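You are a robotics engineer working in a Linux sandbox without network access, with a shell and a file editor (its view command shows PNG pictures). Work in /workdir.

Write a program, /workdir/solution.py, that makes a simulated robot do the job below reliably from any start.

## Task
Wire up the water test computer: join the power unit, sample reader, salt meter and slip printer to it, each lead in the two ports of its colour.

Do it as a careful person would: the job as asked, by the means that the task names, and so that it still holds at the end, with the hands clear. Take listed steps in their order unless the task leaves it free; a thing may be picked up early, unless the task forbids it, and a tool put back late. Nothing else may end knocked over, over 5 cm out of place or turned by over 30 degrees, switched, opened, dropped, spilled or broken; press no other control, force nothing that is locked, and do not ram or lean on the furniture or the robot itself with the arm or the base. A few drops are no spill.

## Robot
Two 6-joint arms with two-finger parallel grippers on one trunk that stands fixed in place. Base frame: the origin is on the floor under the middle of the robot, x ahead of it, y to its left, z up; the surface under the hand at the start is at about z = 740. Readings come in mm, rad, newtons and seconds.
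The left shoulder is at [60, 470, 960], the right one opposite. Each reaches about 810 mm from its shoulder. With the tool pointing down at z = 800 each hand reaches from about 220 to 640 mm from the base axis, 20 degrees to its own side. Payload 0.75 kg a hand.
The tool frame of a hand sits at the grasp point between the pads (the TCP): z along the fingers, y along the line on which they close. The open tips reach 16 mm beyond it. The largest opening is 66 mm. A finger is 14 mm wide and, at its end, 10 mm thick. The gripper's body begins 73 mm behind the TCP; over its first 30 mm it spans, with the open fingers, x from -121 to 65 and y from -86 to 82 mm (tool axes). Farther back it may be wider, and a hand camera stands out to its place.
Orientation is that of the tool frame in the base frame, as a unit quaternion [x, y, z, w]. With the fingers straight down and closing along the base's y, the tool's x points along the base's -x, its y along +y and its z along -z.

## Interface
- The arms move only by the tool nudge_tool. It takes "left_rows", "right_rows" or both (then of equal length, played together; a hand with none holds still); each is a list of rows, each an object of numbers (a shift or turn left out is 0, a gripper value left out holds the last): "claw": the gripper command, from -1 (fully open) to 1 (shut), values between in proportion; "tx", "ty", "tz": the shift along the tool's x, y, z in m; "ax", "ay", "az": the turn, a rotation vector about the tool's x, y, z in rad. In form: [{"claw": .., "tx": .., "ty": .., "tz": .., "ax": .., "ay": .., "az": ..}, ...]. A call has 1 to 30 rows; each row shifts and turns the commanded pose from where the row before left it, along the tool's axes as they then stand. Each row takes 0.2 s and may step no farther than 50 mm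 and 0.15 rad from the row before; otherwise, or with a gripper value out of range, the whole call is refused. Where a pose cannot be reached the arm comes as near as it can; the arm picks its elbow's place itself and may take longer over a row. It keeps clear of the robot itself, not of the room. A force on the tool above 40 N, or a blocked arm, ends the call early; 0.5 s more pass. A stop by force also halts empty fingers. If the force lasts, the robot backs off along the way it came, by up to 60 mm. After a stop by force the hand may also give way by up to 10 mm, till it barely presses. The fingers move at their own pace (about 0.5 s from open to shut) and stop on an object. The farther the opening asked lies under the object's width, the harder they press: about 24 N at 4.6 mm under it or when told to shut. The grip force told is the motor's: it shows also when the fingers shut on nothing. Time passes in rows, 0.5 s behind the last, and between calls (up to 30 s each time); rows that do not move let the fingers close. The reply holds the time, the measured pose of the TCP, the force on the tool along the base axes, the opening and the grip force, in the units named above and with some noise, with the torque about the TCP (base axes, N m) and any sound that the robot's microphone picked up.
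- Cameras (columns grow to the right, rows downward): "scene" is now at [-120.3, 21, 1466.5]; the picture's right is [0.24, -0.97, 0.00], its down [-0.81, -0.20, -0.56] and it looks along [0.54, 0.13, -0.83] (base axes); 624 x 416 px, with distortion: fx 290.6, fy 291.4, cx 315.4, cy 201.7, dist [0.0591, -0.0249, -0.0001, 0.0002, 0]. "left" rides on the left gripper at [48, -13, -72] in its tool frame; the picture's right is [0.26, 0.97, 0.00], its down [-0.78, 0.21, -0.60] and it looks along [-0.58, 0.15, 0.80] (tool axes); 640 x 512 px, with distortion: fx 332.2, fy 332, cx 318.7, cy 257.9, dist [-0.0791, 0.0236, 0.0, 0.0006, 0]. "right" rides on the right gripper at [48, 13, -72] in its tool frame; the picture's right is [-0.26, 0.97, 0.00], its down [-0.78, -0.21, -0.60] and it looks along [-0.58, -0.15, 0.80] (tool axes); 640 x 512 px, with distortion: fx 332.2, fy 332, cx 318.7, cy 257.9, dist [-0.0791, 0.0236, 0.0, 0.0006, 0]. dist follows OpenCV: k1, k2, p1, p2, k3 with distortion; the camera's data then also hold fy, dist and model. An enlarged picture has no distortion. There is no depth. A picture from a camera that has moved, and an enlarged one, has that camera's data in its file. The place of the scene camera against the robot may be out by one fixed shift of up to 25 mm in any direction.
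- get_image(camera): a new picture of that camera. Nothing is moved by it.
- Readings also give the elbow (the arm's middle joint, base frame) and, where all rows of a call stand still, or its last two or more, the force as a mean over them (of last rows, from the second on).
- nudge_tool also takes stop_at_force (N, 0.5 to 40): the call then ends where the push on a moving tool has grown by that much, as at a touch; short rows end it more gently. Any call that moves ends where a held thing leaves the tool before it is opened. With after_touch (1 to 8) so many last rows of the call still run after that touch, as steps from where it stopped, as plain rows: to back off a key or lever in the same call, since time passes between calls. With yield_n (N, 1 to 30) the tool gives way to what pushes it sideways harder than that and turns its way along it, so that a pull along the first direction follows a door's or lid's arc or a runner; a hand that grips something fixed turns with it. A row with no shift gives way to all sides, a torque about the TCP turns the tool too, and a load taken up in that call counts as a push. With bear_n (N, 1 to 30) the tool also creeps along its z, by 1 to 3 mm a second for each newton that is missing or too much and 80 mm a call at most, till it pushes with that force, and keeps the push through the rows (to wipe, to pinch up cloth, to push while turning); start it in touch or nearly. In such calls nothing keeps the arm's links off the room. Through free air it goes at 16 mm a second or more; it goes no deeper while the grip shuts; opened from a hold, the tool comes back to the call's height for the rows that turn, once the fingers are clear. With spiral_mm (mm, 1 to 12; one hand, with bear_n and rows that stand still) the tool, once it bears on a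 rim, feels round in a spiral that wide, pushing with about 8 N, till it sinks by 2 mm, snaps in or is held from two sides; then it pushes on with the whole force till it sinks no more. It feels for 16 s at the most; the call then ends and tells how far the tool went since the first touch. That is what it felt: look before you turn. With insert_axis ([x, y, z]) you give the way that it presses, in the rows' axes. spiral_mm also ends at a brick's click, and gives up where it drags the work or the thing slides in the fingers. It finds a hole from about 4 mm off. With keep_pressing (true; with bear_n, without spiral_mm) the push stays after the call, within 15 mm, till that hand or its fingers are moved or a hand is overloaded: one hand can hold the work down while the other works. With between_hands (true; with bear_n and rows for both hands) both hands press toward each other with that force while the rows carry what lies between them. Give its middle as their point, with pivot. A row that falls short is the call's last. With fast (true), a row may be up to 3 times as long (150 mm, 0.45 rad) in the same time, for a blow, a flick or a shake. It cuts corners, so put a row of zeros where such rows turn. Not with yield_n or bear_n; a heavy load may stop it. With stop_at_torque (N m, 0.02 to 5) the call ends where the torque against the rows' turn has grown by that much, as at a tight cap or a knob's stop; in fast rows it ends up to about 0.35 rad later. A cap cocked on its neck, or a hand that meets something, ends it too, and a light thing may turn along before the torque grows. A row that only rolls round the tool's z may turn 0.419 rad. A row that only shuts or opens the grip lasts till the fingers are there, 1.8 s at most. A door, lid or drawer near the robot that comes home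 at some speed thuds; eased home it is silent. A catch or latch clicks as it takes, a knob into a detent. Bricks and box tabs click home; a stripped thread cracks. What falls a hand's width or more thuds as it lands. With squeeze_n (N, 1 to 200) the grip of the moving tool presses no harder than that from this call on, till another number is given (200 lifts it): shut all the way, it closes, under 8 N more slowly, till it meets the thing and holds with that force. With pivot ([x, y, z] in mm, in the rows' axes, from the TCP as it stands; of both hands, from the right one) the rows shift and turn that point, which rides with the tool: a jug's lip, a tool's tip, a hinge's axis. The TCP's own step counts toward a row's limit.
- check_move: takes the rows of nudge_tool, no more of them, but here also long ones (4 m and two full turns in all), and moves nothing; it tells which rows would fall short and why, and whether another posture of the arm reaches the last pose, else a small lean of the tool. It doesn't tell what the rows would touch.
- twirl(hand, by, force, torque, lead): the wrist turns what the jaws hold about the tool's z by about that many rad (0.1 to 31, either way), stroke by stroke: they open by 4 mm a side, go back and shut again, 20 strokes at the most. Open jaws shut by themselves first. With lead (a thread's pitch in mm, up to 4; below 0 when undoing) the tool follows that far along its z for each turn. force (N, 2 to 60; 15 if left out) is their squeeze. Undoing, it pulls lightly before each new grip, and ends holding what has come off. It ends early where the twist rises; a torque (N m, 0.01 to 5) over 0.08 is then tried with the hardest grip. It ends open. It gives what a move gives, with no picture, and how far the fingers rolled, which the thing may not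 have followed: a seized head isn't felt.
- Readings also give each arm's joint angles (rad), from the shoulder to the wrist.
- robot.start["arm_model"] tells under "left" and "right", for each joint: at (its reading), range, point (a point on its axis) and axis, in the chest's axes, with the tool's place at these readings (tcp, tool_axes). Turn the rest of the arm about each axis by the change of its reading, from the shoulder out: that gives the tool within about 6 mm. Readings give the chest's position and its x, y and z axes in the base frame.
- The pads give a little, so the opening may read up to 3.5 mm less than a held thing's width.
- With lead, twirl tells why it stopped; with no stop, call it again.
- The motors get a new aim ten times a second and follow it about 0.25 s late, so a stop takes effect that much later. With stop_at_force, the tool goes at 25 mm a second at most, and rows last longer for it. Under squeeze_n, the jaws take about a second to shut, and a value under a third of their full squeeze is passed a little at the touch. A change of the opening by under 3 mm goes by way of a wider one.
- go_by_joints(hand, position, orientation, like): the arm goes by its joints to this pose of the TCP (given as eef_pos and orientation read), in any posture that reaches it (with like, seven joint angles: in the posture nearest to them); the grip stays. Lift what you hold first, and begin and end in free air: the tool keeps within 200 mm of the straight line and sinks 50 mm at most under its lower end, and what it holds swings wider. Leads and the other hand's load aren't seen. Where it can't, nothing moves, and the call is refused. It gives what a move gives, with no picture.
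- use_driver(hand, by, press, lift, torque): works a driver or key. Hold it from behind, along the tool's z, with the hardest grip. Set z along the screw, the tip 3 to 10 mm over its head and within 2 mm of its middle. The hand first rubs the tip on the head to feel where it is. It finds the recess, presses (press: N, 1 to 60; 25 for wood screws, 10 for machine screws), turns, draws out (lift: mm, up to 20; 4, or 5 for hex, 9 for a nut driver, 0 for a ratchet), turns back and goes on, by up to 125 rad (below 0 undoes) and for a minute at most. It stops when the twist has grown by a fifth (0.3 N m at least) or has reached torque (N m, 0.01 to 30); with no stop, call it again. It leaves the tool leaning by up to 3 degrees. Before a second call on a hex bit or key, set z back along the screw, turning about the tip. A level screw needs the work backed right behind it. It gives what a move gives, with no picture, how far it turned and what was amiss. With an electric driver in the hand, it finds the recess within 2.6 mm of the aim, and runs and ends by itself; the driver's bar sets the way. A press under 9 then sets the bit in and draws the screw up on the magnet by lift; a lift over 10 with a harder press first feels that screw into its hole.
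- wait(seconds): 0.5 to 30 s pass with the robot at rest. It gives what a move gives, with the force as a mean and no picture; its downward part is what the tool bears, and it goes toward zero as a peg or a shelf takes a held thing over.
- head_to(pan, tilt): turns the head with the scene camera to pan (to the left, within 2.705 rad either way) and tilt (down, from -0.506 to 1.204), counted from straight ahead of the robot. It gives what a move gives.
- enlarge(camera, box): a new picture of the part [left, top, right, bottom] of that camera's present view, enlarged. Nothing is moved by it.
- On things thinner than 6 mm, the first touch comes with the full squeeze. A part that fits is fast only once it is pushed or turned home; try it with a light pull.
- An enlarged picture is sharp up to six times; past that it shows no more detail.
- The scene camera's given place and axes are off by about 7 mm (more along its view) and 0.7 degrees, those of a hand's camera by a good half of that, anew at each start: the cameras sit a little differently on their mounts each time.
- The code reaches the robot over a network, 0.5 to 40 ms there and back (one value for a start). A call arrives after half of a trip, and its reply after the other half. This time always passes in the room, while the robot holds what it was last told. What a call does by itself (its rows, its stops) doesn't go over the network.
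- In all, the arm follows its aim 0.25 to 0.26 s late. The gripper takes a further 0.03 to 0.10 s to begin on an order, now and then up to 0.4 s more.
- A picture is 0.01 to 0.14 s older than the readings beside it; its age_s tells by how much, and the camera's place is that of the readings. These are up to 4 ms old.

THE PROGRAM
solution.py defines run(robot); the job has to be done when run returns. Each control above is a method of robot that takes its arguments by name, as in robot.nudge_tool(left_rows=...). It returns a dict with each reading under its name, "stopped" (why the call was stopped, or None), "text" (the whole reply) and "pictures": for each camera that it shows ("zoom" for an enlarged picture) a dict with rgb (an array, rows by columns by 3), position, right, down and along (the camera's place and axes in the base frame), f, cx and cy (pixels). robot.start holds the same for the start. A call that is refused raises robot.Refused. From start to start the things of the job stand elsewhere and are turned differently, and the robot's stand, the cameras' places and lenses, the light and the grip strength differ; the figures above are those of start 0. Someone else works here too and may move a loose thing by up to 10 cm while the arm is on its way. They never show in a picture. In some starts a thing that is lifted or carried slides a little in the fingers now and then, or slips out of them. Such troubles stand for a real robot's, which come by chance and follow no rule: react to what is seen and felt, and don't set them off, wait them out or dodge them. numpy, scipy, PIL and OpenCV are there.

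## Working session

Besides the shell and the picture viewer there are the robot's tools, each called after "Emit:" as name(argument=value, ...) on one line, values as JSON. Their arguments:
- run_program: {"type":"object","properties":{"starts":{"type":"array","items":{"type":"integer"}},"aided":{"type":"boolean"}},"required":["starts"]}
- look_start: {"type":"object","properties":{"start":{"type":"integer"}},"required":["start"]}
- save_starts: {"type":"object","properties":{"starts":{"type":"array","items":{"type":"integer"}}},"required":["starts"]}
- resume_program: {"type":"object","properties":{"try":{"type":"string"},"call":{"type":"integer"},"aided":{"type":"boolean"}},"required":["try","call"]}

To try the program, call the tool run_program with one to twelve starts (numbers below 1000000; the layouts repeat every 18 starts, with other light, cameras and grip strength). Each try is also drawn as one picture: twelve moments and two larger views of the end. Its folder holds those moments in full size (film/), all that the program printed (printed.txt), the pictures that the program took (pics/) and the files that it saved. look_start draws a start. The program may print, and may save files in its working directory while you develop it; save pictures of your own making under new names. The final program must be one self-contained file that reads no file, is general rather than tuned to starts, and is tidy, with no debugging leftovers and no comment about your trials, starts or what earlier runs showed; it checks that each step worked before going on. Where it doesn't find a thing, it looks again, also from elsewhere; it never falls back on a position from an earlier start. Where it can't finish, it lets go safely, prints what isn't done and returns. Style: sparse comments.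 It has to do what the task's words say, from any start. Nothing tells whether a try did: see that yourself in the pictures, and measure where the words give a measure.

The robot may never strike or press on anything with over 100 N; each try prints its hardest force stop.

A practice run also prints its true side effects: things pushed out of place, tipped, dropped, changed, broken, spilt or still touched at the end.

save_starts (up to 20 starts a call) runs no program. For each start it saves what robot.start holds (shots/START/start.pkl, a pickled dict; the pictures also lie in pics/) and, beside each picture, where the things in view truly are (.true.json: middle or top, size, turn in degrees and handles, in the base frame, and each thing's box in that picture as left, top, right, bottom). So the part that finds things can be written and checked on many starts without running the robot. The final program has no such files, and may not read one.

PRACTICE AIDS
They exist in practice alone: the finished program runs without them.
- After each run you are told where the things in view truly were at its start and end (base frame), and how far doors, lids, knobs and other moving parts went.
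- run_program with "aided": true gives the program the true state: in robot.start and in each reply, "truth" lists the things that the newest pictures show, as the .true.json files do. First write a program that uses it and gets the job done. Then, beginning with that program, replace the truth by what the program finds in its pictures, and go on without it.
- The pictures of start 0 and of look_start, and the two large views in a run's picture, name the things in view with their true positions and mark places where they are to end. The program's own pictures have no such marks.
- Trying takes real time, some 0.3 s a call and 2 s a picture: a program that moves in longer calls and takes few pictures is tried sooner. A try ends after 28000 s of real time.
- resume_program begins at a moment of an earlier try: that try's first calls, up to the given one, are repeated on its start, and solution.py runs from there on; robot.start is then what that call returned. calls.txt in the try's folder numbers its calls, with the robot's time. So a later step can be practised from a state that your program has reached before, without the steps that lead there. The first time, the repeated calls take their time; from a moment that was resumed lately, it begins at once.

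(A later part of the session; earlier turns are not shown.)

```bash
cd /workdir; cat src/e_hands.py
```

```text
STAND_OFF = 50.0
HOME_GAP = 0.95
# Openings read on a plug that lies flat, and on one that lies on its side.
FLAT, ON_SIDE = (15.6, 18.0), (12.5, 15.6)
OPENING = 27
# Places along a plug at which to grip it, and the square mm of leads there that count as none.
PLACES = np.arange(-23, 32, 2.0)
CLEAR = 10.0


def grasp_frame(tilt, flip=0):
    """The tool's pose in the plug's frame."""
    return shift(-1, 0, -2.5) @ hand_axes(flip, tilt) @ shift(z=-16)


def front_edge(grasp):
    """How far forward in the plug's frame the fingers reach, up to the height of a device."""
    return apply(grasp, [[-7, 0, 16], [-28, 0, -44]])[:, 0].max()


def register(bench, arm, near):
    """Ties the arm's frame to the scene camera's by looking at a free port near this y."""
    for port in sorted((p for p in bench.ports if not p.filled), key=lambda p: abs(p.place[1, 3] - near))[:3]:
        stands = [port.place @ shift(-95, 0, 35) @ hand_axes(0, tilt) for tilt in (20, 35)]
        costs = bench.strain(arm, stands)
        if costs.min() > AWKWARD:
            continue
        arm.travel(arm.frame @ stands[int(costs[0] > costs[1] + 2)], opening=66)
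        guess = arm.frame @ port.place
        fit = fit_port(arm.look(guess[:3, 3], 70), port.colour, guess, 40, (30, 30, 30, 5, 5, 10))
        note("register", arm.side, fit.pose[:3, 3] - port.place[:3, 3], fit.support)
        if fit.support > 0.7:
            arm.frame = pose(fit.pose[:3, 3] - port.place[:3, 3])
            port.place = pose(port.place[:3, 3]) @ turn(z=heading(fit.pose))
            return


class Pick:
    """Taking one plug. Poses are in the arm's frame."""

    def __init__(self, bench, arm, colour, guess, grasp):
        self.bench, self.arm, self.colour, self.plug, self.grasp = bench, arm, colour, guess, grasp
        self.limit = max(AWKWARD, self.strain(self.at())[0]) + AWKWARD / 2

    def at(self, x=-1, y=0, z=0):
        return self.plug @ shift(x + 1, y, z) @ self.grasp

    def lying(self):
        """The plug's pose in the scene camera's frame, which knows the table's height better."""
        return on_the_table(inv(self.arm.frame) @ self.plug)

    def strain(self, *tools):
        return self.bench.strain(self.arm, self.lying() @ inv(self.plug) @ np.array(tools))

    def reaches(self, *tools):
        return self.strain(*tools) < self.limit

    def nearness(self, tool, opening):
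        """By how many mm the fingers come closer to the devices than is safe."""
        return max(self.bench.depth(apply(inv(self.arm.frame) @ tool, fingers(opening))).max() + 12, 0)

    def overhead(self):
        """A stand clear of the devices from which the whole plug is in view, however far the hand leans."""
        rise = 18 / max(-self.at()[2, 0], 18 / 55)
        stand = self.at(z=rise) @ shift(z=rise - 55)
        return shift(-self.nearness(stand, 62)) @ stand

    def find(self):
        """Finds the plug from above, and gives the view."""
        bench, arm, guess = self.bench, self.arm, self.plug
        for radius in (70, 160):
            view = arm.look(guess[:3, 3], radius)
            near = lambda p: np.linalg.norm(p - guess[:3, 3]) < 0.7 * radius and bench.on_table(apply(inv(arm.frame), p))
            found = [f for f in search_plugs(view, self.colour, near, guess) if f[0] > 0.5]
            if found:
                break
        else:
            bench.sightings.append((self.colour, self.lying(), False))
            raise Trouble(f"no {self.colour} plug lies where it was seen")
        score, plug = max(found, key=lambda f: f[0] - distance(f[1], guess) / 250)
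        fit = fit_plug(view, self.colour, plug, (6, 6, 6, 4, 4, 10))
        self.plug = level(fit.pose) if fit.support > 0.4 else plug
        note("plug", self.colour, score, fit.support, to_vector(inv(guess) @ fit.pose))
        return view

    def sight(self):
        """Finds the plug from above and from close by, and tells how many square mm of leads are in the fingers' way along it."""
        arm, guess = self.arm, self.plug
        view = self.find()
        if distance(self.plug, guess) > 45 or abs(heading(inv(guess) @ self.plug)) > 70 or not self.reaches(self.at())[0]:
            self.bench.sightings.append((self.colour, self.lying(), True))
            raise Trouble(f"the {self.colour} plug lies otherwise than it seemed")
        shadow = lead_shadow(view, self.colour, self.plug)
        stand = self.at(z=24)
        arm.move(shift(-self.nearness(stand, OPENING)) @ stand, opening=OPENING, rest=2)
        view = arm.look(self.plug[:3, 3], 42)
        fit = fit_plug(view, self.colour, self.plug, (3, 3, 3, 4, 5, 4))
        if fit.support > 0.4:
            self.plug = level(fit.pose)
        shadow = np.minimum(shadow, lead_shadow(view, self.colour, self.plug))
        clutter = 13 * ndimage.uniform_filter1d(shadow.sum(1), 13, 0).max(1)
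        note("plug2", to_vector(inv(self.plug) @ fit.pose), fit.support, "clutter", clutter[7:63:4].astype(int).tolist())
        return np.interp(PLACES, AROUND[:, 0, 0, 0], clutter)

    def close(self, x, y=0, z=0, wider=0):
        arm, target = self.arm, self.at(x, y, z)
        for opening in OPENING + wider + 2 * abs(y) + np.array([0, 12]):
            arm.move(self.at(x, y, 24), self.at(x, y, z + 4), opening=opening, rest=1)
            arm.move(target, rest=2)
            miss = arm.tool[:3, 3] - target[:3, 3]
            note("miss", miss)
            # A finger that lands on the plug stays 10 mm too high, one that meets the table less.
            if miss[2] < 8:
                break
        if np.any(np.abs(miss) > (2.2, 2.2, 1.3)):
            arm.move(raised(target, miss[2] * (miss[2] > 4)), rest=2)
        if arm.grip(0):
            arm.grip(opening)
            arm.move(self.at(x, y, 3))
            arm.grip(0)
        note("grip", x, y, arm.width)

    def hold(self):
        """The pads have centred the plug and squared it up."""
        off = to_vector(self.grasp @ inv(self.arm.tool) @ self.plug)
        self.arm.held = inv(self.grasp) @ from_vector(off * [1, 0, 1, 0, 1, 0])
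        self.arm.taken = self.lying(), self.colour

    def let_go(self):
        self.arm.loosen()
        self.arm.move(raised(self.arm.tool, 25), self.overhead())
        self.arm.grip(62)

    def draw_back(self, x, veer=0, room=0):
        """Slides the gripped plug out from under what lies on it, keeping so much room to the plate."""
        ends = [self.plug @ shift(-45 * share, 30 * veer * share) @ turn(z=-25 * veer * share) for share in (1, 0.7, 0.4)]
        ends = [end for end in ends if end[0, 3] > PLATE_FRONT + room] or [shift(40) @ self.plug]
        tool = shift(x + 1, 0, 2) @ self.grasp
        self.plug = next((end for end in ends if self.reaches(end @ tool)[0]), self.plug)
        self.arm.move(self.plug @ tool, pace=10, free=False)

    def topple(self, side):
        """Lets a plug that lies on its side slip from a leaning hand just above the table, so that it falls flat."""
        stands = [self.plug @ shift(z=28) @ turn(x=roll * side) @ self.grasp for roll in (40, -40, 20, -20)]
        self.arm.move(self.at(z=28), *[stand for stand in stands if self.reaches(stand)[0]][:1])

    def drag(self, way):
        """Slides a plug that the fingers cannot get round this way, with their shut tips on its back."""
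        arm, axes = self.arm, self.plug[:3, :3]
        for _ in range(2):
            arm.travel(self.overhead(), opening=50)
            self.find()
            self.plug = pose(self.plug[:3, 3], axes)
        arm.grip(0)
        arm.move(self.at(z=15), rest=1)
        for depth in (0, 3, 6, 9):
            touch = self.at(z=-depth)
            arm.move(touch, pace=5, rest=2, free=False)
            note("drag", arm.tool[:3, 3] - touch[:3, 3], arm.force)
            if arm.tool[2, 3] > touch[2, 3] + 2:
                break
        arm.move(pose(way / 2) @ touch, pose(way) @ touch, pace=5, free=False)
        note("dragged", arm.tool[:3, 3] - touch[:3, 3], arm.force)
        arm.move(raised(arm.tool, 40))

    def take(self, foremost, luck):
        arm, askew, lower, towed_from, shunned = self.arm, 0, 0, None, np.zeros(len(PLACES))
        # Fingers that do not close square to the plug need more room and may hold it by its edges.
        skew, _, roll = np.abs(self.grasp[:3, 1])
        arm.travel(self.overhead(), opening=62)
        for attempt in range(3 if skew + roll > 0.1 else 7):
            clutter = self.sight()
            # Dragging near a finished lead could pull that lead out.
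            hemming = self.bench.hemming(self.lying()[:3, 3])
            side, penned = (-1) ** (attempt + luck), hemming > PENNED
            no_tow = penned or towed_from is not None and distance(towed_from, self.plug) < 12
            cost = np.maximum(clutter - CLEAR, 0) + np.abs(PLACES + 3) / 8 + (4 + 100 * no_tow) * (PLACES < -7) + shunned
            tools = [self.at(x) for x in PLACES]
            cost += np.maximum(self.strain(*tools) - AWKWARD, 0) + [(self.nearness(tool, OPENING) / 2) ** 2 for tool in tools]
            best = np.argmin(cost + 1000 * ((PLACES > foremost) | ~self.reaches(*tools)))
            x = PLACES[best]
            self.close(x, 6 * side * askew, -lower, 24 * skew)
            flat, beset = FLAT[0] <= arm.width < FLAT[1] + 24 * skew + 12 * roll, clutter[best] > 3 * CLEAR
            askew = int(arm.width > FLAT[1] and clutter[best] < CLEAR)
            short = arm.tool[2, 3] > tools[best][2, 3] + 8
            lower = min(lower + 3 * (arm.width < 3 and not short), 5)
            if flat and x >= -7 and (no_tow or not beset or attempt > 2):
                self.hold()
                self.bench.sightings = [s for s in self.bench.sightings if s[0] != self.colour or not s[2]]
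                if clutter[PLACES > x].max() > 1.5 * CLEAR and not penned:
                    note("DRAW BACK")
                    self.draw_back(x)
                return
            towed_from = None
            if x >= -7 and ON_SIDE[0] < arm.width < ON_SIDE[1]:
                note("TOPPLE")
                self.topple(side)
            elif flat or hemming < 0 and arm.width > 3 and (arm.width < FLAT[1] or attempt > 1):
                note("TOW")
                towed_from = self.plug
                self.draw_back(x, side * (beset or attempt > 1), 55)
                shunned[:] = 0
            else:
                shunned += (np.abs(PLACES - x) < 5) * (12 * (arm.width > 3) + 50 * short)
            self.let_go()
        raise Trouble(f"the fingers did not close cleanly on the {self.colour} plug")


def lay_down(arm, spot, height=CRUISE):
    target = arm.frame @ spot @ inv(arm.held)
    arm.travel(raised(target, 10), height=height)
    arm.move(raised(target, -1.5), pace=6, free=False)
    arm.drive([arm.tool])
    arm.loosen()
    arm.move(raised(arm.tool, 40))


class Insertion:
    """Putting the held plug into a port. Places are those of the pin's tip in the port's frame."""

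    # Deeper than this, the tip is in the hole and not on the face.
    ENTERED = 4.0

    def __init__(self, bench, arm, port, grasp):
        self.bench, self.arm, self.port, self.colour, self.grasp = bench, arm, port, port.colour, grasp
        self.place = arm.frame @ port.place
        self.length = PIN[port.colour][0]
        self.pin = shift(BODY[0] + self.length)
        # The joints' friction turns a push outward, so it is aimed inward by this share.
        self.veer = -0.1 * arm.sign

    def at(self, x, y=0, z=0):
        return self.place @ shift(x, y, z) @ inv(self.arm.held @ self.pin)

    def tip(self):
        return (inv(self.place) @ self.arm.tool @ self.arm.held @ self.pin)[:3, 3]

    def find_port(self):
        """Looks for the port, which may have shifted and turned, from one stand after another."""
        arm, fits = self.arm, []
        for side, radius, reach in ((0, 50, 16), (15, 80, 28), (-15, 80, 28)):
            if side:
                arm.move(self.at(-STAND_OFF, side, -14))
            view = arm.look(self.place[:3, 3], radius)
            view.hide_plug(arm.tool @ arm.held, self.colour)
            for yaw in (0, -15, 15):
                fits.append(fit_port(view, self.colour, self.place @ turn(z=yaw), reach, (reach, reach, reach, 3, 3, 6)))
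                note("port", to_vector(inv(self.place) @ fits[-1].pose), fits[-1].support, fits[-1].count)
                if fits[-1].support > 0.85 and fits[-1].count > 60:
                    return fits[-1].pose
        best = max(fits, key=lambda fit: fit.support * min(fit.count, 70))
        if best.support < 0.55:
            raise Trouble(f"{self.port} is not where it was seen")
        return best.pose

    def find_held(self):
        """Finds how the plug sits in the fingers, from lower down if it merges with the disc behind it."""
        arm, found = self.arm, [(0.45, self.arm.held)]
        for lower in (False, True):
            if lower:
                arm.move(self.at(-STAND_OFF - 15, 0, -17))
            plug = arm.tool @ arm.held
            fit = fit_held(arm.look(plug[:3, 3], 36), self.colour, plug, search=lower)
            note("held", to_vector(inv(plug) @ fit.pose), fit.support, fit.count)
            found.append((fit.support, inv(arm.tool) @ fit.pose))
            if fit.support > 0.78:
                break
        return max(found, key=lambda f: f[0])[1]

    def approach(self, height):
        """Goes to the stand-off, and checks there that the plug can go in as it is held."""
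        arm, port = self.arm, self.port
        arm.travel(self.at(-STAND_OFF, 0, -5), height=height)
        arm.held = self.find_held()
        self.place = self.find_port()
        port.place = pose(port.place[:3, 3]) @ turn(z=heading(self.place))
        off = to_vector(self.grasp @ arm.held)
        strain = self.bench.strain(arm, port.place @ inv(level(self.place)) @ self.at(self.length))[0]
        # Seen from behind, a plug hides its port.
        tilt = np.degrees(np.arcsin(arm.held[2, 0]))
        askew = max(-off[2] / 7, abs(off[4]) / 0.3, (tilt - 38) / 15) > 1 + port.failures / 4
        note("front edge", front_edge(inv(arm.held)))
        if askew or strain > (2 + port.failures) * AWKWARD or front_edge(inv(arm.held)) > BODY[0] - 2:
            raise Trouble(f"the {self.colour} plug sits badly in the fingers")

    def sight(self):
        """Renews the places of plug and port from one picture of both."""
        arm, gap = self.arm, -self.tip()[0]
        view = arm.look(apply(self.place, [-16 - gap / 2, 0, 0]), 34 + gap / 2)
        plug = arm.tool @ arm.held
        fit = fit_held(view, self.colour, plug)
        if fit.support < 0.4:
            fit = fit_held(view, self.colour, plug, search=True)
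        slid = distance(plug @ self.pin, fit.pose @ self.pin)
        note("held", to_vector(inv(plug) @ fit.pose), fit.support, fit.count, slid)
        if fit.support > 0.7 and slid > 1.2:
            arm.held = inv(arm.tool) @ fit.pose
        view.hide_plug(arm.tool @ arm.held, self.colour)
        fit = fit_port(view, self.colour, self.place, 5, (4, 4, 4, 2, 2, 2), 20)
        note("near", to_vector(inv(self.place) @ fit.pose), fit.support, fit.count, "tip", to_vector(inv(fit.pose) @ arm.tool @ arm.held @ self.pin))
        if fit.support < 0.7:
            wide = fit_port(view, self.colour, self.place, 16, (10, 16, 16, 2, 2, 2))
            note("wide", to_vector(inv(self.place) @ wide.pose), wide.support, wide.count)
            fit = wide if wide.support > 0.85 else fit
        if fit.support > 0.55:
            self.place = fit.pose

    def push(self, x, y, z, force=0):
        """A stretched arm's own friction may trip the force stop, which does no harm here."""
        try:
            if force:
                self.arm.press(self.at(x, y, z), force * self.place[:3, :3] @ [1, self.veer, 0])
            else:
                self.arm.move(self.at(x, y, z), pace=3, rest=2, free=False)
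        except Trouble:
            if self.arm.held is None:
                raise

    def enter(self, width):
        """Presses the pin lightly on the face and steers it round the mouth till it goes in."""
        trim, last = np.array([0, 0.4]), np.inf
        for step, aim in enumerate(np.vstack([np.zeros((3, 2)), width * ring(7)[[2, 4, 6, 1, 3, 5, 0]] * [1, 1.3]])):
            x, *across = self.tip()
            if x > min(self.length - 4, 6.5):
                return
            if x < max(self.ENTERED - 0.8, last + 0.3):
                trim = np.clip(0.7 * trim + 0.6 * (aim - across), -3, 3) if step else trim
                across = aim + trim
            self.push(max(x, 0.5) + min(3.4 + 0.3 * step, 5), *across)
            last = x
            note("enter", self.tip(), self.arm.force)

    def seat(self, tries=6):
        """Pushes on along the hole, harder and rocking at each stall, till the plug has snapped in and is home."""
        arm, stalls, after, line = self.arm, 0, 0, self.tip()[1:]
        while stalls < tries and after < 2:
            x, *across = self.tip()
            if x > self.length + 5 + 2 * arm.snapped or after and x > self.length + 2.5:
                break
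            if np.abs(across - line).max() > 4 and not arm.snapped:
                break
            after += arm.snapped
            y, z = across if arm.snapped else (across + line) / 2
            rock = (stalls > 1 and not arm.snapped) * (-1) ** stalls
            self.push(x + 1, y + 0.6 * rock, z, force=8 + stalls * (1 if arm.snapped else 2))
            note("seat", self.tip(), arm.force, arm.snapped)
            stalls += self.tip()[0] < x + 1.0 and not arm.snapped
        if not arm.snapped:
            self.veer = np.clip(self.veer - (self.tip()[1] - line[0]) / 22, -0.5, 0.5)

    def release(self):
        arm = self.arm
        self.port.filled = True
        arm.drive([arm.tool])
        arm.loosen()
        arm.move(raised(arm.tool, 45))

    def run(self, height):
        arm = self.arm
        self.approach(height)
        for attempt in range(3):
            for x in (-22, -8, -1):
                arm.move(self.at(x, 0, 0.3), pace=8, rest=2)
                self.sight()
            arm.snapped = False
            self.enter(0.7 + 0.55 * attempt)
            self.sight()
            if self.tip()[0] > self.ENTERED and np.abs(self.tip()[1:]).max() < 4:
                self.seat()
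            if arm.snapped:
                drift = self.place[:3, 3] - (arm.frame @ self.port.place)[:3, 3]
                arm.frame = pose(np.clip(drift / 2, -3, 3)) @ arm.frame
                self.port.insertion = self
                return self.release()
            note("BACK OUT")
            depth, *across = self.tip()
            # A pin that stalled this early was still on the face, which is farther off than it looked.
            if self.ENTERED < depth < self.ENTERED + 3:
                self.pin = self.pin @ shift(2 - depth)
            self.push(-6, *across)
        raise Trouble(f"the plug did not snap into {self.port}")

    def gap(self, back=0, height=50):
        """Looks from above how far the plug stands off the face, which may have shifted and turned; and how sure that is."""
        arm = self.arm
        for radius, reach, yaws in ((45, 10, [0]), (90, 45, range(-24, 25, 8)), (45, 10, [0, -5, 5])):
            plug = self.place @ shift(-BODY[0])
            stand = plug @ shift(-back) @ self.grasp
            arm.travel(raised(stand, 50), opening=62)
            if back:
                arm.move(raised(stand, height))
            view = arm.look(plug[:3, 3], radius)
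            fits = [fit_seated(view, self.colour, self.place @ turn(z=yaw), reach) for yaw in yaws]
            rim, fit = max(fits, key=lambda pair: pair[0].support + pair[1].support)
            gap = max(front_gap(view, rim.pose), -(inv(rim.pose) @ fit.pose)[0, 3] - BODY[0])
            note("inspect", str(self.port), "gap", gap, rim.support, rim.count, fit.support, to_vector(inv(self.place) @ rim.pose), to_vector(inv(rim.pose) @ fit.pose)[1:], height)
            if rim.support > 0.7:
                self.place = pose(rim.pose[:3, 3]) @ turn(z=heading(rim.pose) - heading(self.place)) @ pose(axes=self.place[:3, :3])
            if rim.support > 0.8 and radius < 90:
                return gap, fit.support
        raise Trouble(f"{self.port} is not where it was")

    def inspect(self):
        """Looks whether the plug is still home. If not, presses it home, or takes it away if it hangs by its pin."""
        arm = self.arm
        for attempt in range(3):
            gap, support = self.gap()
            if gap < HOME_GAP + 0.25 * attempt or attempt == 2:
                return gap < HOME_GAP + 0.5
            self.gap(14, 18)
            hangs = gap > 4.5 and support < 0.45
            pick = Pick(self.bench, arm, self.colour, self.place @ shift(-BODY[0] - min(gap, 8)), self.grasp)
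            pick.close(-3 + 2 * attempt, z=-9 if hangs else -3, wider=7)
            if not FLAT[0] <= arm.width < FLAT[1] + 0.5 + 4 * hangs:
                self.port.filled = arm.width > 3 or support > 0.5
                pick.let_go()
                if not self.port.filled:
                    return False
                continue
            self.port.filled = arm.snapped = False
            pick.hold()
            if hangs:
                raise Trouble(f"the plug hung out of {self.port}")
            self.seat(4 + 2 * attempt)
            self.release()


def recover(bench, arm):
    """Lays down whatever is held, clear of devices and leads, and parks the arm."""
    try:
        if arm.held is not None:
            plug = inv(arm.frame) @ level(arm.tool @ arm.held)
            back = shift(min(0, -75 - bench.depth(plug[:3, 3])))
            arm.move(back @ arm.tool, pace=8)
            spots, costs, _ = bench.clear_spots(*arm.taken)
            costs += (distance(spots, on_the_table(shift(-30) @ back @ plug)) / 45) ** 2
            costs += (wrap(heading(spots) - heading(plug)) / 30) ** 2 + bench.strain(arm, spots @ inv(arm.held))
            lay_down(arm, spots[np.argmin(costs)])
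    except Trouble:
        pass
    for _ in range(3):
        try:
            arm.loosen()
            return arm.park()
        except Trouble:
            continue
```

```bash
cd /workdir; cat src/f_job.py
```

```text
AWKWARD = 10.0
PORT_TILTS = (14, 20, 26, 32, 38, 44)
RELAY_TILTS = (-15, -7, 0, 14, 20, 26, 38)
TWISTS = [(-12, 0), (12, 0), (0, -30), (0, 30), (0, -55), (0, 55)]
# A plug that intrudes by more mm than this is moved out of the way.
IN_THE_WAY = 22.0


class Job:
    def __init__(self, robot):
        self.arms = [Arm(robot, side) for side in ("left", "right")]
        self.bench = Bench(robot, self.arms)
        self.order, self.doubtful, self.uppers = [], [], []
        self.untanglings = 0
        self.faults = (Trouble, robot.Refused, ValueError, IndexError, cv2.error)

    def cost(self, arm, tools):
        cost = self.bench.strain(arm, tools)
        return cost + 100 * (cost > AWKWARD)

    def direct_ways(self, plugs, port):
        """Each arm and grasp, with what it costs to take each of these plugs straight to the port."""
        for arm, tilt in itertools.product(self.arms, PORT_TILTS):
            grasp = grasp_frame(tilt)
            tools = [port.place @ shift(-gap) @ grasp for gap in (BODY[0], STAND_OFF + 25)]
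            at_port = self.cost(arm, tools).max() + excess((arm.stretch(arm.frame @ tools[0]) - 0.85) / 0.035)
            if at_port < 150:
                yield at_port + self.cost(arm, plugs @ grasp) + ((tilt - 22) / 16) ** 2, arm, grasp

    def onward(self, plugs, port):
        return np.min([np.full(len(plugs), 300)] + [way[0] for way in self.direct_ways(plugs, port)], 0)

    def intrusion(self, port, points):
        """By how many mm this port's plug, lying at these points, is in the way of the plugs that go in before it."""
        earlier = self.order[:self.order.index(port)]
        worst = self.bench.intrusion(earlier, points)
        for first in (p for p in earlier if p.colour == port.colour):
            # On the wrong side of its other end, a lead would loop over itself.
            x, y = np.moveaxis(points[..., :2] - first.place[:2, 3], -1, 0)
            worst = np.maximum(worst, SIDE_ROOM + x / 4 - y * np.sign(port.place[1, 3] - first.place[1, 3]))
        return worst

    def relay_grasps(self, plug, limit):
        """Arms and grasps that reach the plug. Close to the plate the fingers may also lean or turn away from it."""
        twists = [(0, 0)] + TWISTS * int(plug[0, 3] < PLATE_FRONT + 85)
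        found = []
        for arm, tilt, flip, (roll, skew) in itertools.product(self.arms, RELAY_TILTS, (0, 180), twists):
            grasp = shift(z=abs(roll) / 8) @ turn(roll, 0, skew) @ grasp_frame(tilt, flip)
            cost = np.min(self.cost(arm, [plug @ shift(x) @ grasp for x in (0, 8, -6)]) + [0, 4, 2])
            if cost < limit:
                found.append((cost + ((tilt - 14) / 16) ** 2 + flip / 90 + abs(roll) / 4 + abs(skew) / 6, arm, grasp, flip))
        return sorted(found, key=lambda f: f[0])[:24]

    def relay_ways(self, port, wish):
        """Each arm and grasp, with the best spot to lay the port's plug down at and the cost of that."""
        plug = port.plug
        spots, costs, swept = self.bench.clear_spots(plug, port.colour)
        for end in (p.place if p.filled else p.plug for p in self.bench.ports_of(port.colour) if p is not port):
            costs += 0 if end is None else excess((distance(spots, end) - LEAD + 100) / 20)
        costs += distance(spots, plug) / 150
        # A plug stays as it is laid only if it points away from its lead.
        ahead, aside, _ = apply(inv(plug), spots[:, :3, 3]).T
        bearing = heading(plug) + np.degrees(np.arctan2(aside, 130 + np.maximum(ahead, 0)))
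        twist = wrap(bearing - heading(spots))
        costs += excess((np.abs(twist) - 25) / 25)
        if wish:
            intrusion = self.intrusion(port, spots[:, :3, 3])
            costs += wish(spots) + 14 * swept + np.minimum(excess(intrusion / 7), 6 + np.abs(intrusion) / 6)
        else:
            costs += swept + np.clip(self.bench.hemming(spots[:, :3, 3]) - PENNED, 0, 30) / 10
            costs += sum(np.maximum(45 - distance(spots, tried), 0) / 3 for tried in port.relays)
        best = np.argsort(costs)[:1500 if wish else 3500]
        spots, costs = spots[best], costs[best]
        sprung = spots @ np.array([turn(z=angle) for angle in np.clip(0.7 * twist[best], -25, 25)])
        onward = np.maximum(self.onward(spots, port), np.minimum(self.onward(sprung, port), 7))
        costs += np.minimum(onward / 3, 3) if wish else onward
        best = np.argsort(costs)[:1500]
        spots, costs = spots[best], costs[best]
        for at_plug, arm, grasp, flip in self.relay_grasps(plug, 100 + (0 if wish else 3 * AWKWARD)):
            swing = np.abs(wrap(heading(spots) + flip) - wrap(heading(plug) + flip))
            total = costs + 2 * self.cost(arm, spots @ grasp) + 300 * (swing > 160)
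            yield at_plug + total.min() + 6 + 5 * len(port.relays), arm, grasp, spots[np.argmin(total)]

    def plan(self, port, wish=None):
        """How to take the port's plug to the port or, with a wish, to the spot on the table that costs least by it.

        Gives the port, the arm, its grasp, and the spot if the plug is to be laid down; None if no arm reaches.
        """
        plug = port.plug
        ways = [] if wish else [(cost[0], arm, grasp, None) for cost, arm, grasp in self.direct_ways(plug[None], port)
                                if cost[0] < 100 + 3 * AWKWARD]
        if min((way[0] for way in ways), default=np.inf) > 7 or port.failures > 2:
            ways += self.relay_ways(port, wish)
        luck = np.random.default_rng(port.failures)
        ways.sort(key=lambda way: way[0] + luck.uniform(0, 2 * port.failures))
        for cost, arm, grasp, spot in ways[:10]:
            goal = port.place @ shift(-BODY[0]) if spot is None else spot
            start, end = (arm.frame @ T @ grasp for T in (plug, goal))
            if arm.can_follow([raised(start, 60), start, raised(start, 60), raised(end, 30), end]):
                note("plan", str(port), plug, arm.side, "tilt", np.degrees(np.arcsin(grasp[0, 2])), grasp[:3, 1], "cost", cost, "spot", spot, "wish" if wish else "")
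                port.relays += [spot] * (spot is not None and not wish)
                port.failures += spot is not None and len(port.relays) > 3
                port.waits += bool(wish)
                return port, arm, grasp, spot
        return None

    def carrying_height(self, port):
        """Lifted high, a lead that is in at its other end does not sweep the table, but it lifts what lies across it."""
        other, = (p for p in self.bench.ports_of(port.colour) if p is not port)
        across = self.bench.hemming(other.place[:3, 3]) > SIDE_ROOM and self.bench.hemming(port.plug[:3, 3]) < PENNED
        return HIGH if other.filled and not across else CRUISE

    def carry(self, port, arm, grasp, spot):
        try:
            if port.failures and spot is None:
                register(self.bench, arm, port.place[1, 3])
            foremost = BODY[0] - 7.5 - front_edge(grasp) if spot is None else 9
            Pick(self.bench, arm, port.colour, arm.frame @ port.plug, grasp).take(foremost, port.failures)
            if spot is None:
                Insertion(self.bench, arm, port, grasp).run(self.carrying_height(port))
            else:
                lay_down(arm, spot, self.carrying_height(port))
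                port.last_plug = spot
        except self.faults:
            port.failures += 1
            raise

    def drag_out(self, port):
        """Drags the port's plug from the plate's edge or from a device's face toward the open table."""
        bench, plug = self.bench, port.plug
        bench.sightings = [s for s in bench.sightings if s[0] != port.colour]
        way = np.array([np.clip(-bench.depth(plug[:3, 3]) - 130, -60, 70), 0, 0])
        ways = []
        for arm, tilt, yaw, aside in itertools.product(self.arms, (-25, -15, 0, 20, 32), (-25, 0, 25), (0, 5)):
            tool = pose(plug[:3, 3] + aside * unit(way) + [0, 0, BODY[2]]) @ hand_axes(yaw, tilt) @ shift(z=-16)
            ways.append((bench.strain(arm, [tool, pose(way) @ tool]).sum() + abs(yaw) / 25 + aside, arm, tool))
        for cost, arm, tool in sorted(ways, key=lambda w: w[0])[:15]:
            start = arm.frame @ tool
            if cost < 100 and arm.can_follow([raised(pose(way) @ start, 60), start, pose(way) @ start]):
                note("DRAG", str(port), plug, arm.side, cost, tool[:3, 2] * 10, way)
                return Pick(bench, arm, port.colour, arm.frame @ plug, inv(plug) @ tool).drag(way)

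    def assign(self, colour):
        """Gives the open ports of a colour their plugs, and tells both ports, the one nearer to the plugs first."""
        plugs = self.bench.loose[colour]
        near, far = sorted(self.bench.ports_of(colour), key=lambda p: (not p.filled, sum(distance(p.place, T) ** 2 for T in plugs)))
        side = np.sign(far.place[1, 3] - near.place[1, 3])
        skip = near.filled or len(plugs) == 1 and distance(far.last_plug, plugs[0]) < distance(near.last_plug, plugs[0])
        plugs = [None] * int(skip) + sorted(plugs, key=lambda T: side * T[1, 3] - 0.3 * T[0, 3]) + [None] * 2
        for port, plug in zip((near, far), plugs):
            port.plug, port.last_plug = plug, port.last_plug if plug is None else plug
        return near, far

    def arrange(self):
        """Gives each port its turn.

        The inner devices' leads go in at one end first and are completed last. In between, the outer leads
        are laid across them one after the other, so that no loose plug has to be taken from under a lead.
        """
        bench = self.bench
        middle = np.mean([p.place[1, 3] for p in bench.ports if p.on_computer])
        pairs = sorted((self.assign(c) for c in COLOURS if bench.ports_of(c)), key=lambda pair: max(abs(p.place[1, 3] - middle) for p in pair))

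        def hindrance(pair):
            others = [p.plug[:3, 3] for outer in pairs[2:] for p in outer if p not in pair and p.plug is not None]
            return (-sum(p.filled for p in pair), sum(p.plug is None for p in pair),
                    max(bench.intrusion(pair, np.reshape(others, (-1, 3))), default=0))

        order = [near for near, _ in pairs[:2]] + [p for pair in sorted(pairs[2:], key=hindrance) for p in pair]
        order += [far for _, far in pairs[1::-1]]
        self.order = sorted(order, key=lambda p: 0 if p.filled else p.failures // 3)

    def toward(self, port):
        """The next move toward plugging this port: first the plugs that are in its way are moved off."""
        later = [p for p in self.order[self.order.index(port) + 1:] if p.plug is not None and p.waits + p.failures < 4]
        for other in sorted(later, key=lambda p: p.colour != port.colour):
            own = [p for p in self.order[:self.order.index(other)] if p.colour == port.colour]
            in_way = lambda T: self.intrusion(other, T[:3, 3]) if other.colour == port.colour else self.bench.intrusion(own, T[:3, 3])
            if in_way(other.plug) > IN_THE_WAY:
                move = self.plan(other, lambda spots: 0)
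                if move and in_way(move[-1]) < in_way(other.plug) - IN_THE_WAY:
                    return move
                note("not moved", str(other), in_way(other.plug))
        return self.plan(port)

    def far_pair(self):
        """The inner ports of the two leads that end up wide apart: hooked together, these would not reach."""
        for left, right in itertools.permutations(filter(None, map(self.bench.ports_of, COLOURS)), 2):
            if left[0].place[1, 3] - right[1].place[1, 3] > 100:
                return left[0], right[1]
        return ()

    def untangle(self, left, right):
        """The move that takes the upper of two crossed leads off the lower, if they are crossed."""
        if left.plug is None or right.plug is None or self.untanglings > 8:
            return None
        self.untanglings += 1
        if left.plug[0, 3] > right.plug[0, 3]:
            overlap = (inv(left.plug) @ right.plug)[1, 3]
        else:
            overlap = -(inv(right.plug) @ left.plug)[1, 3]
        if not self.uppers and self.untanglings < 3:
            plausible = lambda count: overlap > -20 if count % 2 else overlap <= 0
            uppers = self.bench.crossings((left.colour, right.colour), (left.plug, right.plug), plausible)
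            crossed = overlap + 20 * (len(uppers) % 2) > 0
            # The black lead is seen more surely where it lies on top.
            self.uppers = sorted(uppers, key=lambda colour: colour != "black")[:1] if crossed else uppers[:2]
        else:
            crossed = overlap > 0
            self.uppers = self.uppers if len(self.uppers) % 2 == crossed else self.uppers[1:]
        uppers = self.uppers
        note("untangle", uppers, overlap)
        if not crossed and len(set(uppers)) < 2:
            self.untanglings = np.inf
            return None
        upper, lower = (right, left) if uppers[:1] == [right.colour] else (left, right)
        side = 1 if (upper is left) == crossed else -1
        if crossed and len(set(uppers)) < 2 and side * (upper.place[1, 3] - lower.plug[1, 3]) > 40:
            return self.toward(upper)
        beyond = lambda spots: side * (inv(lower.plug) @ spots)[..., 1, 3]
        outer, = (p for p in self.bench.ports_of(upper.colour) if p is not upper)
        if crossed and outer.plug is not None and beyond(outer.plug) < 100 and outer.waits < 3:
            return self.plan(outer, lambda spots: excess((130 - beyond(spots)) / 4))
        return self.plan(upper, lambda spots: ((beyond(spots) - 55) / 7) ** 2)

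    def next_move(self):
        self.bench.survey()
        self.arrange()
        port = next((p for p in self.order if p.plug is not None and p.failures < 10), None)
        if port is None:
            return None
        pair = self.far_pair()
        move = port in pair and self.untangle(*pair) or self.toward(port)
        if move is None:
            port.failures += 1
            self.drag_out(port)
            raise Trouble(f"no arm could grip the {port.colour} plug where it lay")
        return move

    def plug_in(self):
        idle = 0
        for _ in range(70):
            try:
                move = self.next_move()
                if move:
                    self.carry(*move)
            except self.faults as trouble:
                print(f"Trouble: {trouble}.")
                if not isinstance(trouble, Trouble): note("EXCEPTION", __import__("traceback").format_exc())
                self.clear_hands()
                continue
            idle = 0 if move else idle + 1
            if idle:
                self.bench.sightings = []
            if idle > 2 or idle and all(p.filled for p in self.bench.ports):
                return

    def clear_hands(self):
        for arm in self.arms:
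            recover(self.bench, arm)

    def inspect(self):
        """Goes over all plugs that are in, since a tug on a lead loosens a plug without a sound."""
        self.doubtful = []
        for arm in self.arms:
            for port in sorted(self.bench.ports, key=lambda p: arm.sign * p.place[1, 3]):
                try:
                    if port.filled and port.insertion.arm is arm and not port.insertion.inspect():
                        self.doubtful.append(port)
                except self.faults as trouble:
                    print(f"Trouble: {trouble}.")
                    if not isinstance(trouble, Trouble): note("EXCEPTION", __import__("traceback").format_exc())
                    self.doubtful.append(port)
                    recover(self.bench, arm)
            recover(self.bench, arm)
        return not self.doubtful

    def work(self):
        bench = self.bench
        for arm in self.arms:
            arm.park()
        for arm in self.arms:
            arm.calibrate()
            arm.park()
        bench.find_ports()
        for arm in self.arms:
            register(bench, arm, 190 * arm.sign)
            arm.park()
        for _ in range(3):
            self.plug_in()
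            if self.inspect():
                return

    def report(self):
        missing = [str(p) for p in self.bench.ports if not p.filled or p in self.doubtful]
        missing += [f"the {c} ports (not found)" for c in COLOURS if not self.bench.ports_of(c)]
        print("Not done: no plug is surely home in " + ", ".join(missing) + "." if missing else "All four leads are plugged in.")


def run(robot):
    job = Job(robot)
    try:
        job.work()
    except job.faults as trouble:
        print(f"Trouble: {trouble}.")
        if not isinstance(trouble, Trouble): note("EXCEPTION", __import__("traceback").format_exc())
    job.clear_hands()
    job.report()
```

```bash
cd /workdir; cat src/a_geom.py src/c_arm.py; cat test_hook.py; cat build.sh
```

```text
"""Wires up the water test computer: eight plugs into the ports of their colours."""
import itertools

import cv2
import numpy as np
from scipy import ndimage
from scipy.spatial.transform import Rotation

TABLE = 740.0
DEVICES = {"black": "power unit", "blue": "sample reader", "red": "salt meter", "yellow": "slip printer"}
COLOURS = tuple(DEVICES)
DEVICE_TOP = {"black": 826, "blue": 843, "red": 820, "yellow": 870}
COMPUTER_TOP = 815
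# The plate that the arms stand on.
PLATE_FRONT, PLATE_UNDERSIDE, PLATE_TOP = 181, 790, 850

# Plug frame: origin in the middle of the body, x toward the pin, z up.
BODY = np.array([15.0, 9.0, 7.5])
BODY_ROUND = 2.9
BOOT = ((-15.0, 4.87), (-25.0, 3.13))
PIN = {"black": (10.0, 2.3, 2.3), "red": (14.0, 1.8, 1.8), "blue": (9.0, 6.0, 2.3), "yellow": (13.0, 6.0, 4.0)}
FLAT_PINS = ("blue", "yellow")

# Port frame: origin in the middle of the hole's mouth, x into the device, z up.
DISC = 15.0
PORT_HEIGHT = 40.0
HOLE = {"black": (3.2, 3.2), "red": (2.2, 2.2), "blue": (6.5, 2.8), "yellow": (6.5, 4.5)}

# Finger corners as (x, outward from the pad, z) in the tool frame: at the tip, and 40 mm behind it.
FINGER = np.array([[5, 0, 16], [-5, 0, 16], [5, 1.5, 16], [-5, 1.5, 16],
                   [12.8, 3.7, -24], [-19, 3.7, -24], [12.8, 19.5, -24], [-12.8, 19.5, -24]])
HAND = np.array([(x, y, z) for z, xs in ((-73, np.linspace(-121, 65, 13)), (-125, (-121, 75)))
                 for x in xs for y in (-86, -30, 30, 86)])

# Points round a lying plug that the fingers may pass, by (x, y, z) in its frame.
AROUND = np.stack(np.meshgrid(np.arange(-30, 40.0), np.arange(-14, 15), np.arange(0, 31, 5), indexing="ij"), -1)

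# Points at a lead's height all over the table.
MAP_STEP = 1.5
MAP = np.stack(np.meshgrid(np.arange(100, 620, MAP_STEP), np.arange(-600, 660, MAP_STEP), [TABLE + 3], indexing="ij"), -1)[:, :, 0]


class Trouble(Exception):
    """A step did not work out."""


def pose(position=(0, 0, 0), axes=None):
    T = np.eye(4)
    T[:3, 3] = position
    if axes is not None:
        T[:3, :3] = axes
    return T


def turn(x=0.0, y=0.0, z=0.0):
    return pose(axes=Rotation.from_euler("xyz", [x, y, z], degrees=True).as_matrix())


def shift(x=0.0, y=0.0, z=0.0):
    return pose((x, y, z))


def inv(T):
    return pose(-T[:3, :3].T @ T[:3, 3], T[:3, :3].T)


def apply(T, points):
    if T.ndim > 2:
        return points @ T[:, :3, :3].transpose(0, 2, 1) + T[:, None, :3, 3]
    return np.asarray(points, float) @ T[:3, :3].T + T[:3, 3]


def to_vector(T):
    return np.r_[T[:3, 3], Rotation.from_matrix(T[:3, :3]).as_rotvec()]


def from_vector(v):
    return pose(v[:3], Rotation.from_rotvec(v[3:]).as_matrix())


def heading(T):
    return np.degrees(np.arctan2(T[..., 1, 0], T[..., 0, 0]))


def wrap(degrees):
    return (degrees + 180) % 360 - 180


def unit(v):
    return v / np.maximum(np.linalg.norm(v, axis=-1, keepdims=True), 1e-9)


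def hand_axes(yaw, tilt):
    """Fingers down, leaning forward by tilt toward the heading yaw."""
    return turn(z=yaw) @ turn(y=180 - tilt)


def ring(count):
    angles = np.arange(count) * 2 * np.pi / count
    return np.column_stack([np.cos(angles), np.sin(angles)])


def corners(half):
    return np.array(list(itertools.product((-1, 1), repeat=3))) * np.asarray(half, float)


def raised(T, height):
    return shift(z=height) @ T


def level(T):
    return pose(T[:3, 3]) @ turn(z=heading(T))


def on_the_table(plug):
    return raised(plug, TABLE + BODY[2] - plug[2, 3])


def distance(a, b):
    return np.linalg.norm(a[..., :3, 3] - b[..., :3, 3], axis=-1)


def excess(x):
    return np.maximum(x, 0) ** 2


PARK = (290, 480, 980)
CRUISE, HIGH, OVERHEAD, LANE = 818.0, 965.0, 885.0, 65.0
# Of each joint, in N mm per rad.
STIFFNESS = 1000 * np.array([160, 165, 300, 110, 180, 90])


class Arm:
    """One arm: kinematics, moves that allow for the joints' friction, and its camera."""

    def __init__(self, robot, side):
        self.robot, self.side = robot, side
        self.sign = 1 if side == "left" else -1
        model, chest = robot.start["arm_model"][side], np.array(robot.start["chest position"])
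        self.used = [i for i, axis in enumerate(model["axis"]) if np.any(axis)]
        self.zero, self.limits, self.axes, self.points = (
            np.array(model[key], float)[self.used] for key in ("at", "range", "axis", "point"))
        self.axes, self.points = unit(self.axes), self.points + chest
        self.zero_tool = pose(model["tcp"] + chest, Rotation.from_matrix(np.transpose(model["tool_axes"])).as_matrix())
        self.links = np.linalg.norm(np.diff([*self.points[[1, 2, 4]], self.zero_tool[:3, 3]], axis=0), axis=1)
        self.lens = robot.start["pictures"][side]
        self.mount = None
        # From the scene camera's frame to the frame of this arm's readings.
        self.frame = np.eye(4)
        self.front = np.inf
        # The held plug's pose in the tool frame; where it lay, and its colour.
        self.held, self.taken = None, None
        self.snapped = False
        self.read(robot.start)
        self.command = self.tool

    def forward(self, joints):
        T, axes, points = np.eye(4), [], []
        for axis, point, angle in zip(self.axes, self.points, joints - self.zero):
            axes.append(T[:3, :3] @ axis)
            points.append(apply(T, point))
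            R = cv2.Rodrigues(axis * angle)[0]
            T = T @ pose(point - R @ point, R)
        T = T @ self.zero_tool
        return T, np.vstack([np.cross(axes, T[:3, 3] - points).T, np.transpose(axes)])

    def solve(self, target, seed=None):
        """Joint angles for a tool pose, and by how many mm they miss it."""
        joints = np.array(self.joints if seed is None else seed, float)
        weight = np.repeat([1, 200], 3)
        for _ in range(40):
            T, J = self.forward(joints)
            miss = np.r_[target[:3, 3] - T[:3, 3], cv2.Rodrigues(target[:3, :3] @ T[:3, :3].T)[0].ravel()] * weight
            if np.linalg.norm(miss) < 0.01:
                break
            J = J * weight[:, None]
            step = J.T @ np.linalg.solve(J @ J.T + 9 * np.eye(6), miss)
            joints = np.clip(joints + step * min(1, 0.4 / np.abs(step).max()), *self.limits.T)
        return joints, np.linalg.norm(miss)

    def stretch(self, tools):
        """The wrist's distance from the shoulder, as a share of the most that it can be."""
        wrist = tools[..., :3, 3] - self.links[2] * tools[..., :3, 2]
        return np.linalg.norm(wrist - self.points[1], axis=-1) / self.links[:2].sum()

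    def strain(self, tools):
        """How awkward these tool poses are for the joints and for the plate that the arms stand on."""
        upper, fore, hand = self.links
        along = tools[:, :3, 2]
        way = tools[:, :3, 3] - hand * along - self.points[1]
        span, out = np.linalg.norm(way, axis=1), unit(way * [1, 1, 0])
        slope = np.arcsin(way[:, 2] / span) - np.arccos(np.clip((span ** 2 + fore ** 2 - upper ** 2) / (2 * span * fore), -1, 1))
        outward, sideways = np.sum(along * out, 1), np.abs(np.cross(out, along)[:, 2])
        ahead = outward * np.cos(slope) + along[:, 2] * np.sin(slope)
        bend = outward * np.sin(slope) - along[:, 2] * np.cos(slope)
        yaw = wrap(heading(tools) + 180)
        roll = np.maximum(np.abs(yaw - np.degrees(np.arctan2(out[:, 1], out[:, 0]))), np.abs(yaw) + 20)
        body = apply(tools, HAND)
        plate = np.minimum(PLATE_FRONT + 9 - body[..., 0], PLATE_TOP - body[..., 2]).max(1)
        plate = np.maximum(plate, 2 * (PLATE_FRONT + 9 - apply(tools, fingers(62))[..., 0].min(1)))
        return (excess((self.stretch(tools) - 0.92) / 0.018) + excess((0.3 - bend - 0.5 * sideways) / 0.08)
                + excess((-0.2 - ahead) / 0.06) + excess((roll - 105) / 14) + excess(plate / 5))

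    def read(self, reply):
        self.tool = pose(reply[self.side + "_eef_pos"], Rotation.from_quat(reply[self.side + "_orientation"]).as_matrix())
        self.width, self.force = reply[self.side + "_width"], np.array(reply[self.side + "_ft_force"])
        self.joints = self.solve(self.tool, np.array(reply[self.side + "_joint angles"])[self.used])[0]

    def lead(self):
        """How far each joint's command is ahead of the joint."""
        return self.solve(self.command)[0] - self.joints

    def band(self, tool):
        """The leads (falling, rising) within which friction keeps each joint still."""
        reach = np.linalg.norm(tool[:2, 3] - self.points[1, :2])
        return np.array([[-3, -13 - 0.032 * reach, -8, -2.7, -5, -3], [3, 7, 6, 2.7, 5, 3]]) / 1000

    def rows(self, path, pace=25.0):
        rows, last = [], self.command
        for target in path:
            start, swing = last, to_vector(inv(last) @ target)[3:]
            way = target[:3, 3] - start[:3, 3]
            count = int(max(np.linalg.norm(way) / pace, np.linalg.norm(swing) / max(0.12, pace / 400))) + 1
            for share in np.arange(1, count + 1) / count:
                now = pose(start[:3, 3] + share * way, start[:3, :3] @ Rotation.from_rotvec(share * swing).as_matrix())
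                step = to_vector(inv(last) @ now) / [1000, 1000, 1000, 1, 1, 1]
                rows.append(dict(zip(("tx", "ty", "tz", "ax", "ay", "az"), step.tolist())))
                last = now
        return rows

    def can_follow(self, path):
        try:
            return "fall short" not in self.robot.check_move(**{self.side + "_rows": self.rows(path, 250)[:30]})["text"]
        except self.robot.Refused:
            return False

    def send(self, rows, **options):
        try:
            reply = self.robot.nudge_tool(**{self.side + "_rows": rows}, **options)
        except self.robot.Refused as refusal:
            raise Trouble(f"the {self.side} arm refused a move: {refusal}")
        self.read(reply)
        self.snapped |= "snap" in "".join(line for line in reply["text"].splitlines() if "heard" in line)
        if reply["stopped"] or "commanded pose" in reply["text"]:
            self.command = self.tool
        if self.held is not None and self.width < 11:
            self.held = None
            raise Trouble("the plug slipped out of the fingers")
        return reply["stopped"]

    def drive(self, path, pace=25.0, opening=None, rest=0):
        """Commands these poses in turn, as they are."""
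        rows = self.rows(path, pace) + [{}] * rest
        if opening is not None:
            rows[0]["claw"] = 1 - opening / 33
        self.command = path[-1]
        for first in range(0, len(rows), 30):
            stopped = self.send(rows[first:first + 30])
            if stopped:
                raise Trouble(f"the {self.side} arm was stopped: {stopped}")

    def move(self, *targets, pace=25.0, opening=None, rest=0, free=True):
        """Moves through these poses, commanding each joint beyond its goal by its friction band."""
        path, goal, lead = [], self.joints, self.lead()
        for target in targets:
            before, goal = goal, self.solve(target, goal)[0]
            band = self.band(target)
            lead = np.where(np.abs(goal - before) < 0.0008, np.clip(lead, *band), np.where(goal > before, band[1], band[0]))
            path.append(target @ inv(self.forward(goal)[0]) @ self.forward(goal + lead)[0])
        self.drive(path, pace, opening, rest)
        if distance(self.tool, targets[-1]) > 30:
            self.command = self.tool
            raise Trouble(f"the {self.side} arm fell short")
        if free:
            # The true command is never told; what the joints did shows where it must be.
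            lead, way = self.lead(), self.joints - before
            moved = (np.abs(way) > 0.003) & (way * (goal - before) > 0)
            likely = np.where(moved, np.where(way > 0, band[1], band[0]), np.clip(lead, *band))
            self.command = (self.command @ inv(self.forward(self.joints + lead)[0])
                            @ self.forward(self.joints + lead + 0.75 * (likely - lead))[0])

    def press(self, target, force):
        """Pushes with this force from this pose. A mere step ahead would push along the line from the shoulder."""
        goal = self.solve(target)[0]
        T, J = self.forward(goal)
        band = self.band(target)
        way = np.linalg.lstsq(J, np.r_[force, 0, 0, 0], rcond=None)[0]
        lead = np.where(way > 0, band[1], band[0]) + J[:3].T @ force / STIFFNESS
        self.drive([target @ inv(T) @ self.forward(goal + lead)[0]], pace=8, rest=2)

    def above(self, T, height):
        """The pose raised to this height, or as far toward it as is easy for the arm."""
        poses = np.array([raised(T, max(0, z - T[2, 3])) for z in np.linspace(CRUISE, height, 8)])
        strain = self.strain(poses)
        return poses[np.flatnonzero(strain < strain[0] + 2)[-1]]

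    def travel(self, target, opening=None, height=CRUISE):
        """Goes there at a height that clears the leads, and along a lane that clears the devices."""
        ends = [self.above(T, height) for T in (self.tool, target)]
        lane = []
        if abs(target[1, 3] - self.tool[1, 3]) > 25:
            for T in ends:
                T = shift(min(0, self.front - LANE - T[0, 3])) @ T
                body = apply(T, HAND)
                lane.append(raised(T, np.max(OVERHEAD - body[body[:, 0] > self.front - 10, 2], initial=0)))
        path = [self.tool]
        for T in (ends[0], *lane, ends[1]):
            if min(distance(T, path[-1]), distance(T, target)) > 4:
                path.append(T)
        self.move(*path[1:], target, pace=35, opening=opening)

    def park(self):
        home = pose(np.multiply(PARK, (1, self.sign, 1))) @ hand_axes(0, 0)
        if distance(self.tool, home) > 25:
            self.travel(home)

    def grip(self, opening):
        if opening:
            self.held = None
        return self.send([{"claw": 1 - opening / 33}])

    def loosen(self):
        """Opens the fingers just enough to clear what they hold."""
        self.grip(float(np.clip(self.width + 13, 30, 66)))

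    def picture(self, box):
        return self.robot.enlarge(camera=self.side, box=[int(v) for v in box])["pictures"]["zoom"]

    def calibrate(self):
        """Finds where the camera truly sits from how it sees the fingers against the table."""
        best = -1
        for yaw in (0, -45, 45):
            self.move(pose((330, 200 * self.sign, 905)) @ hand_axes(yaw, -10), pace=40, opening=34)
            shots = []
            for opening in (34, 66):
                self.grip(opening)
                view = View(self.picture((120, 80, 520, 400)))
                view.camera = inv(self.tool) @ view.given
                shots.append((view, self.width))
            mount, support = fit_mount(shots)
            note("calibration", self.side, support, to_vector(inv(view.camera) @ mount))
            if support > best:
                best, self.mount = support, mount
            if best > 0.85:
                return

    def look(self, point, radius):
        """A view round this point, so many mm to each side, with the fingers masked."""
        c = apply(inv(self.tool @ self.mount), point)
        size = np.array(self.lens["rgb"].shape[1::-1])
        scale = self.lens["f"] / max(c[2], 30)
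        half = size / 2 * np.clip(2 * radius * scale / size[1], 1 / 6, 1)
        middle = np.clip(c[:2] * scale + [self.lens["cx"], self.lens["cy"]], half, size - half)
        view = View(self.picture(np.r_[middle - half, middle + half]), self.tool @ self.mount)
        view.hide_fingers(self.tool, self.width)
        return view

def _work(self):
    bench = self.bench
    for arm in self.arms: arm.park()
    for arm in self.arms: arm.calibrate(); arm.park()
    bench.find_ports()
    for arm in self.arms: register(bench, arm, 190 * arm.sign); arm.park()
    rng = np.random.default_rng(int(bench.ports[0].place[1, 3] * 100))
    def look(): bench.sightings = []; bench.survey(); self.arrange()
    for colour in ("red", "blue"):
        for _ in range(4):
            look()
            first = next(p for p in bench.ports_of(colour) if not p.on_computer)
            if first.filled: break
            try: self.carry(*self.plan(first))
            except self.faults as t: note("TEST trouble", str(t)); self.clear_hands()
    for k, colour in enumerate(["red", "blue"] * 2):
        try:
            look()
            sign = 1 if colour == "red" else -1
            port = next(p for p in bench.ports_of(colour) if p.on_computer)
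            first = next(p for p in bench.ports_of(colour) if not p.on_computer)
            if port.plug is None: continue
            port.relays, port.failures = [], 0
            if k < 2: want = pose((243, first.place[1, 3] + sign * 110, 747.5)) @ turn(z=sign * rng.uniform(65, 88))
            else: want = pose((first.place[0, 3] - 38, first.place[1, 3] + sign * 45, 747.5))
            ways = [(c + 2 * self.cost(arm, want @ g)[0], arm, g) for c, arm, g, flip in self.relay_grasps(port.plug, 100) if not flip and g[1, 1] > 0.9]
            if k < 2: ways += [(6 + self.cost(arm, [port.plug @ g, want @ g]).sum(), arm, g) for arm in self.arms for t in (-15, 0) for g in [shift(z=1.5) @ turn(12 * sign) @ grasp_frame(t)]]
            c, arm, g = min(ways, key=lambda w: w[0])
            note("TEST bring", colour, port.plug, want, c, g[:3, 1])
            self.carry(port, arm, g, want)
            if k < 2:
                look(); y = port.plug[1, 3] - 5 * sign
                at = lambda x, z: pose((x, y + arm.frame[1, 3], z + arm.frame[2, 3])) @ hand_axes(0, -15) @ shift(z=-16)
                arm.travel(at(285, 800)); arm.grip(0); arm.move(at(285, 745), rest=2); arm.move(at(rng.uniform(205, 218), 745), pace=5); arm.move(at(275, 800)); arm.grip(62)
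            look()
            note("TEST before", colour, port.plug, self.plan(port) is not None)
            self.drag_out(port)
            look()
            note("TEST after", colour, port.plug)
        except (*self.faults, TypeError) as t: note("TEST trouble", str(t)); self.clear_hands()
Job.work = _work
#!/bin/bash
cd /workdir; cat src/[a-y]_*.py src/z_debug.py > solution.py; python3 -m py_compile solution.py
```

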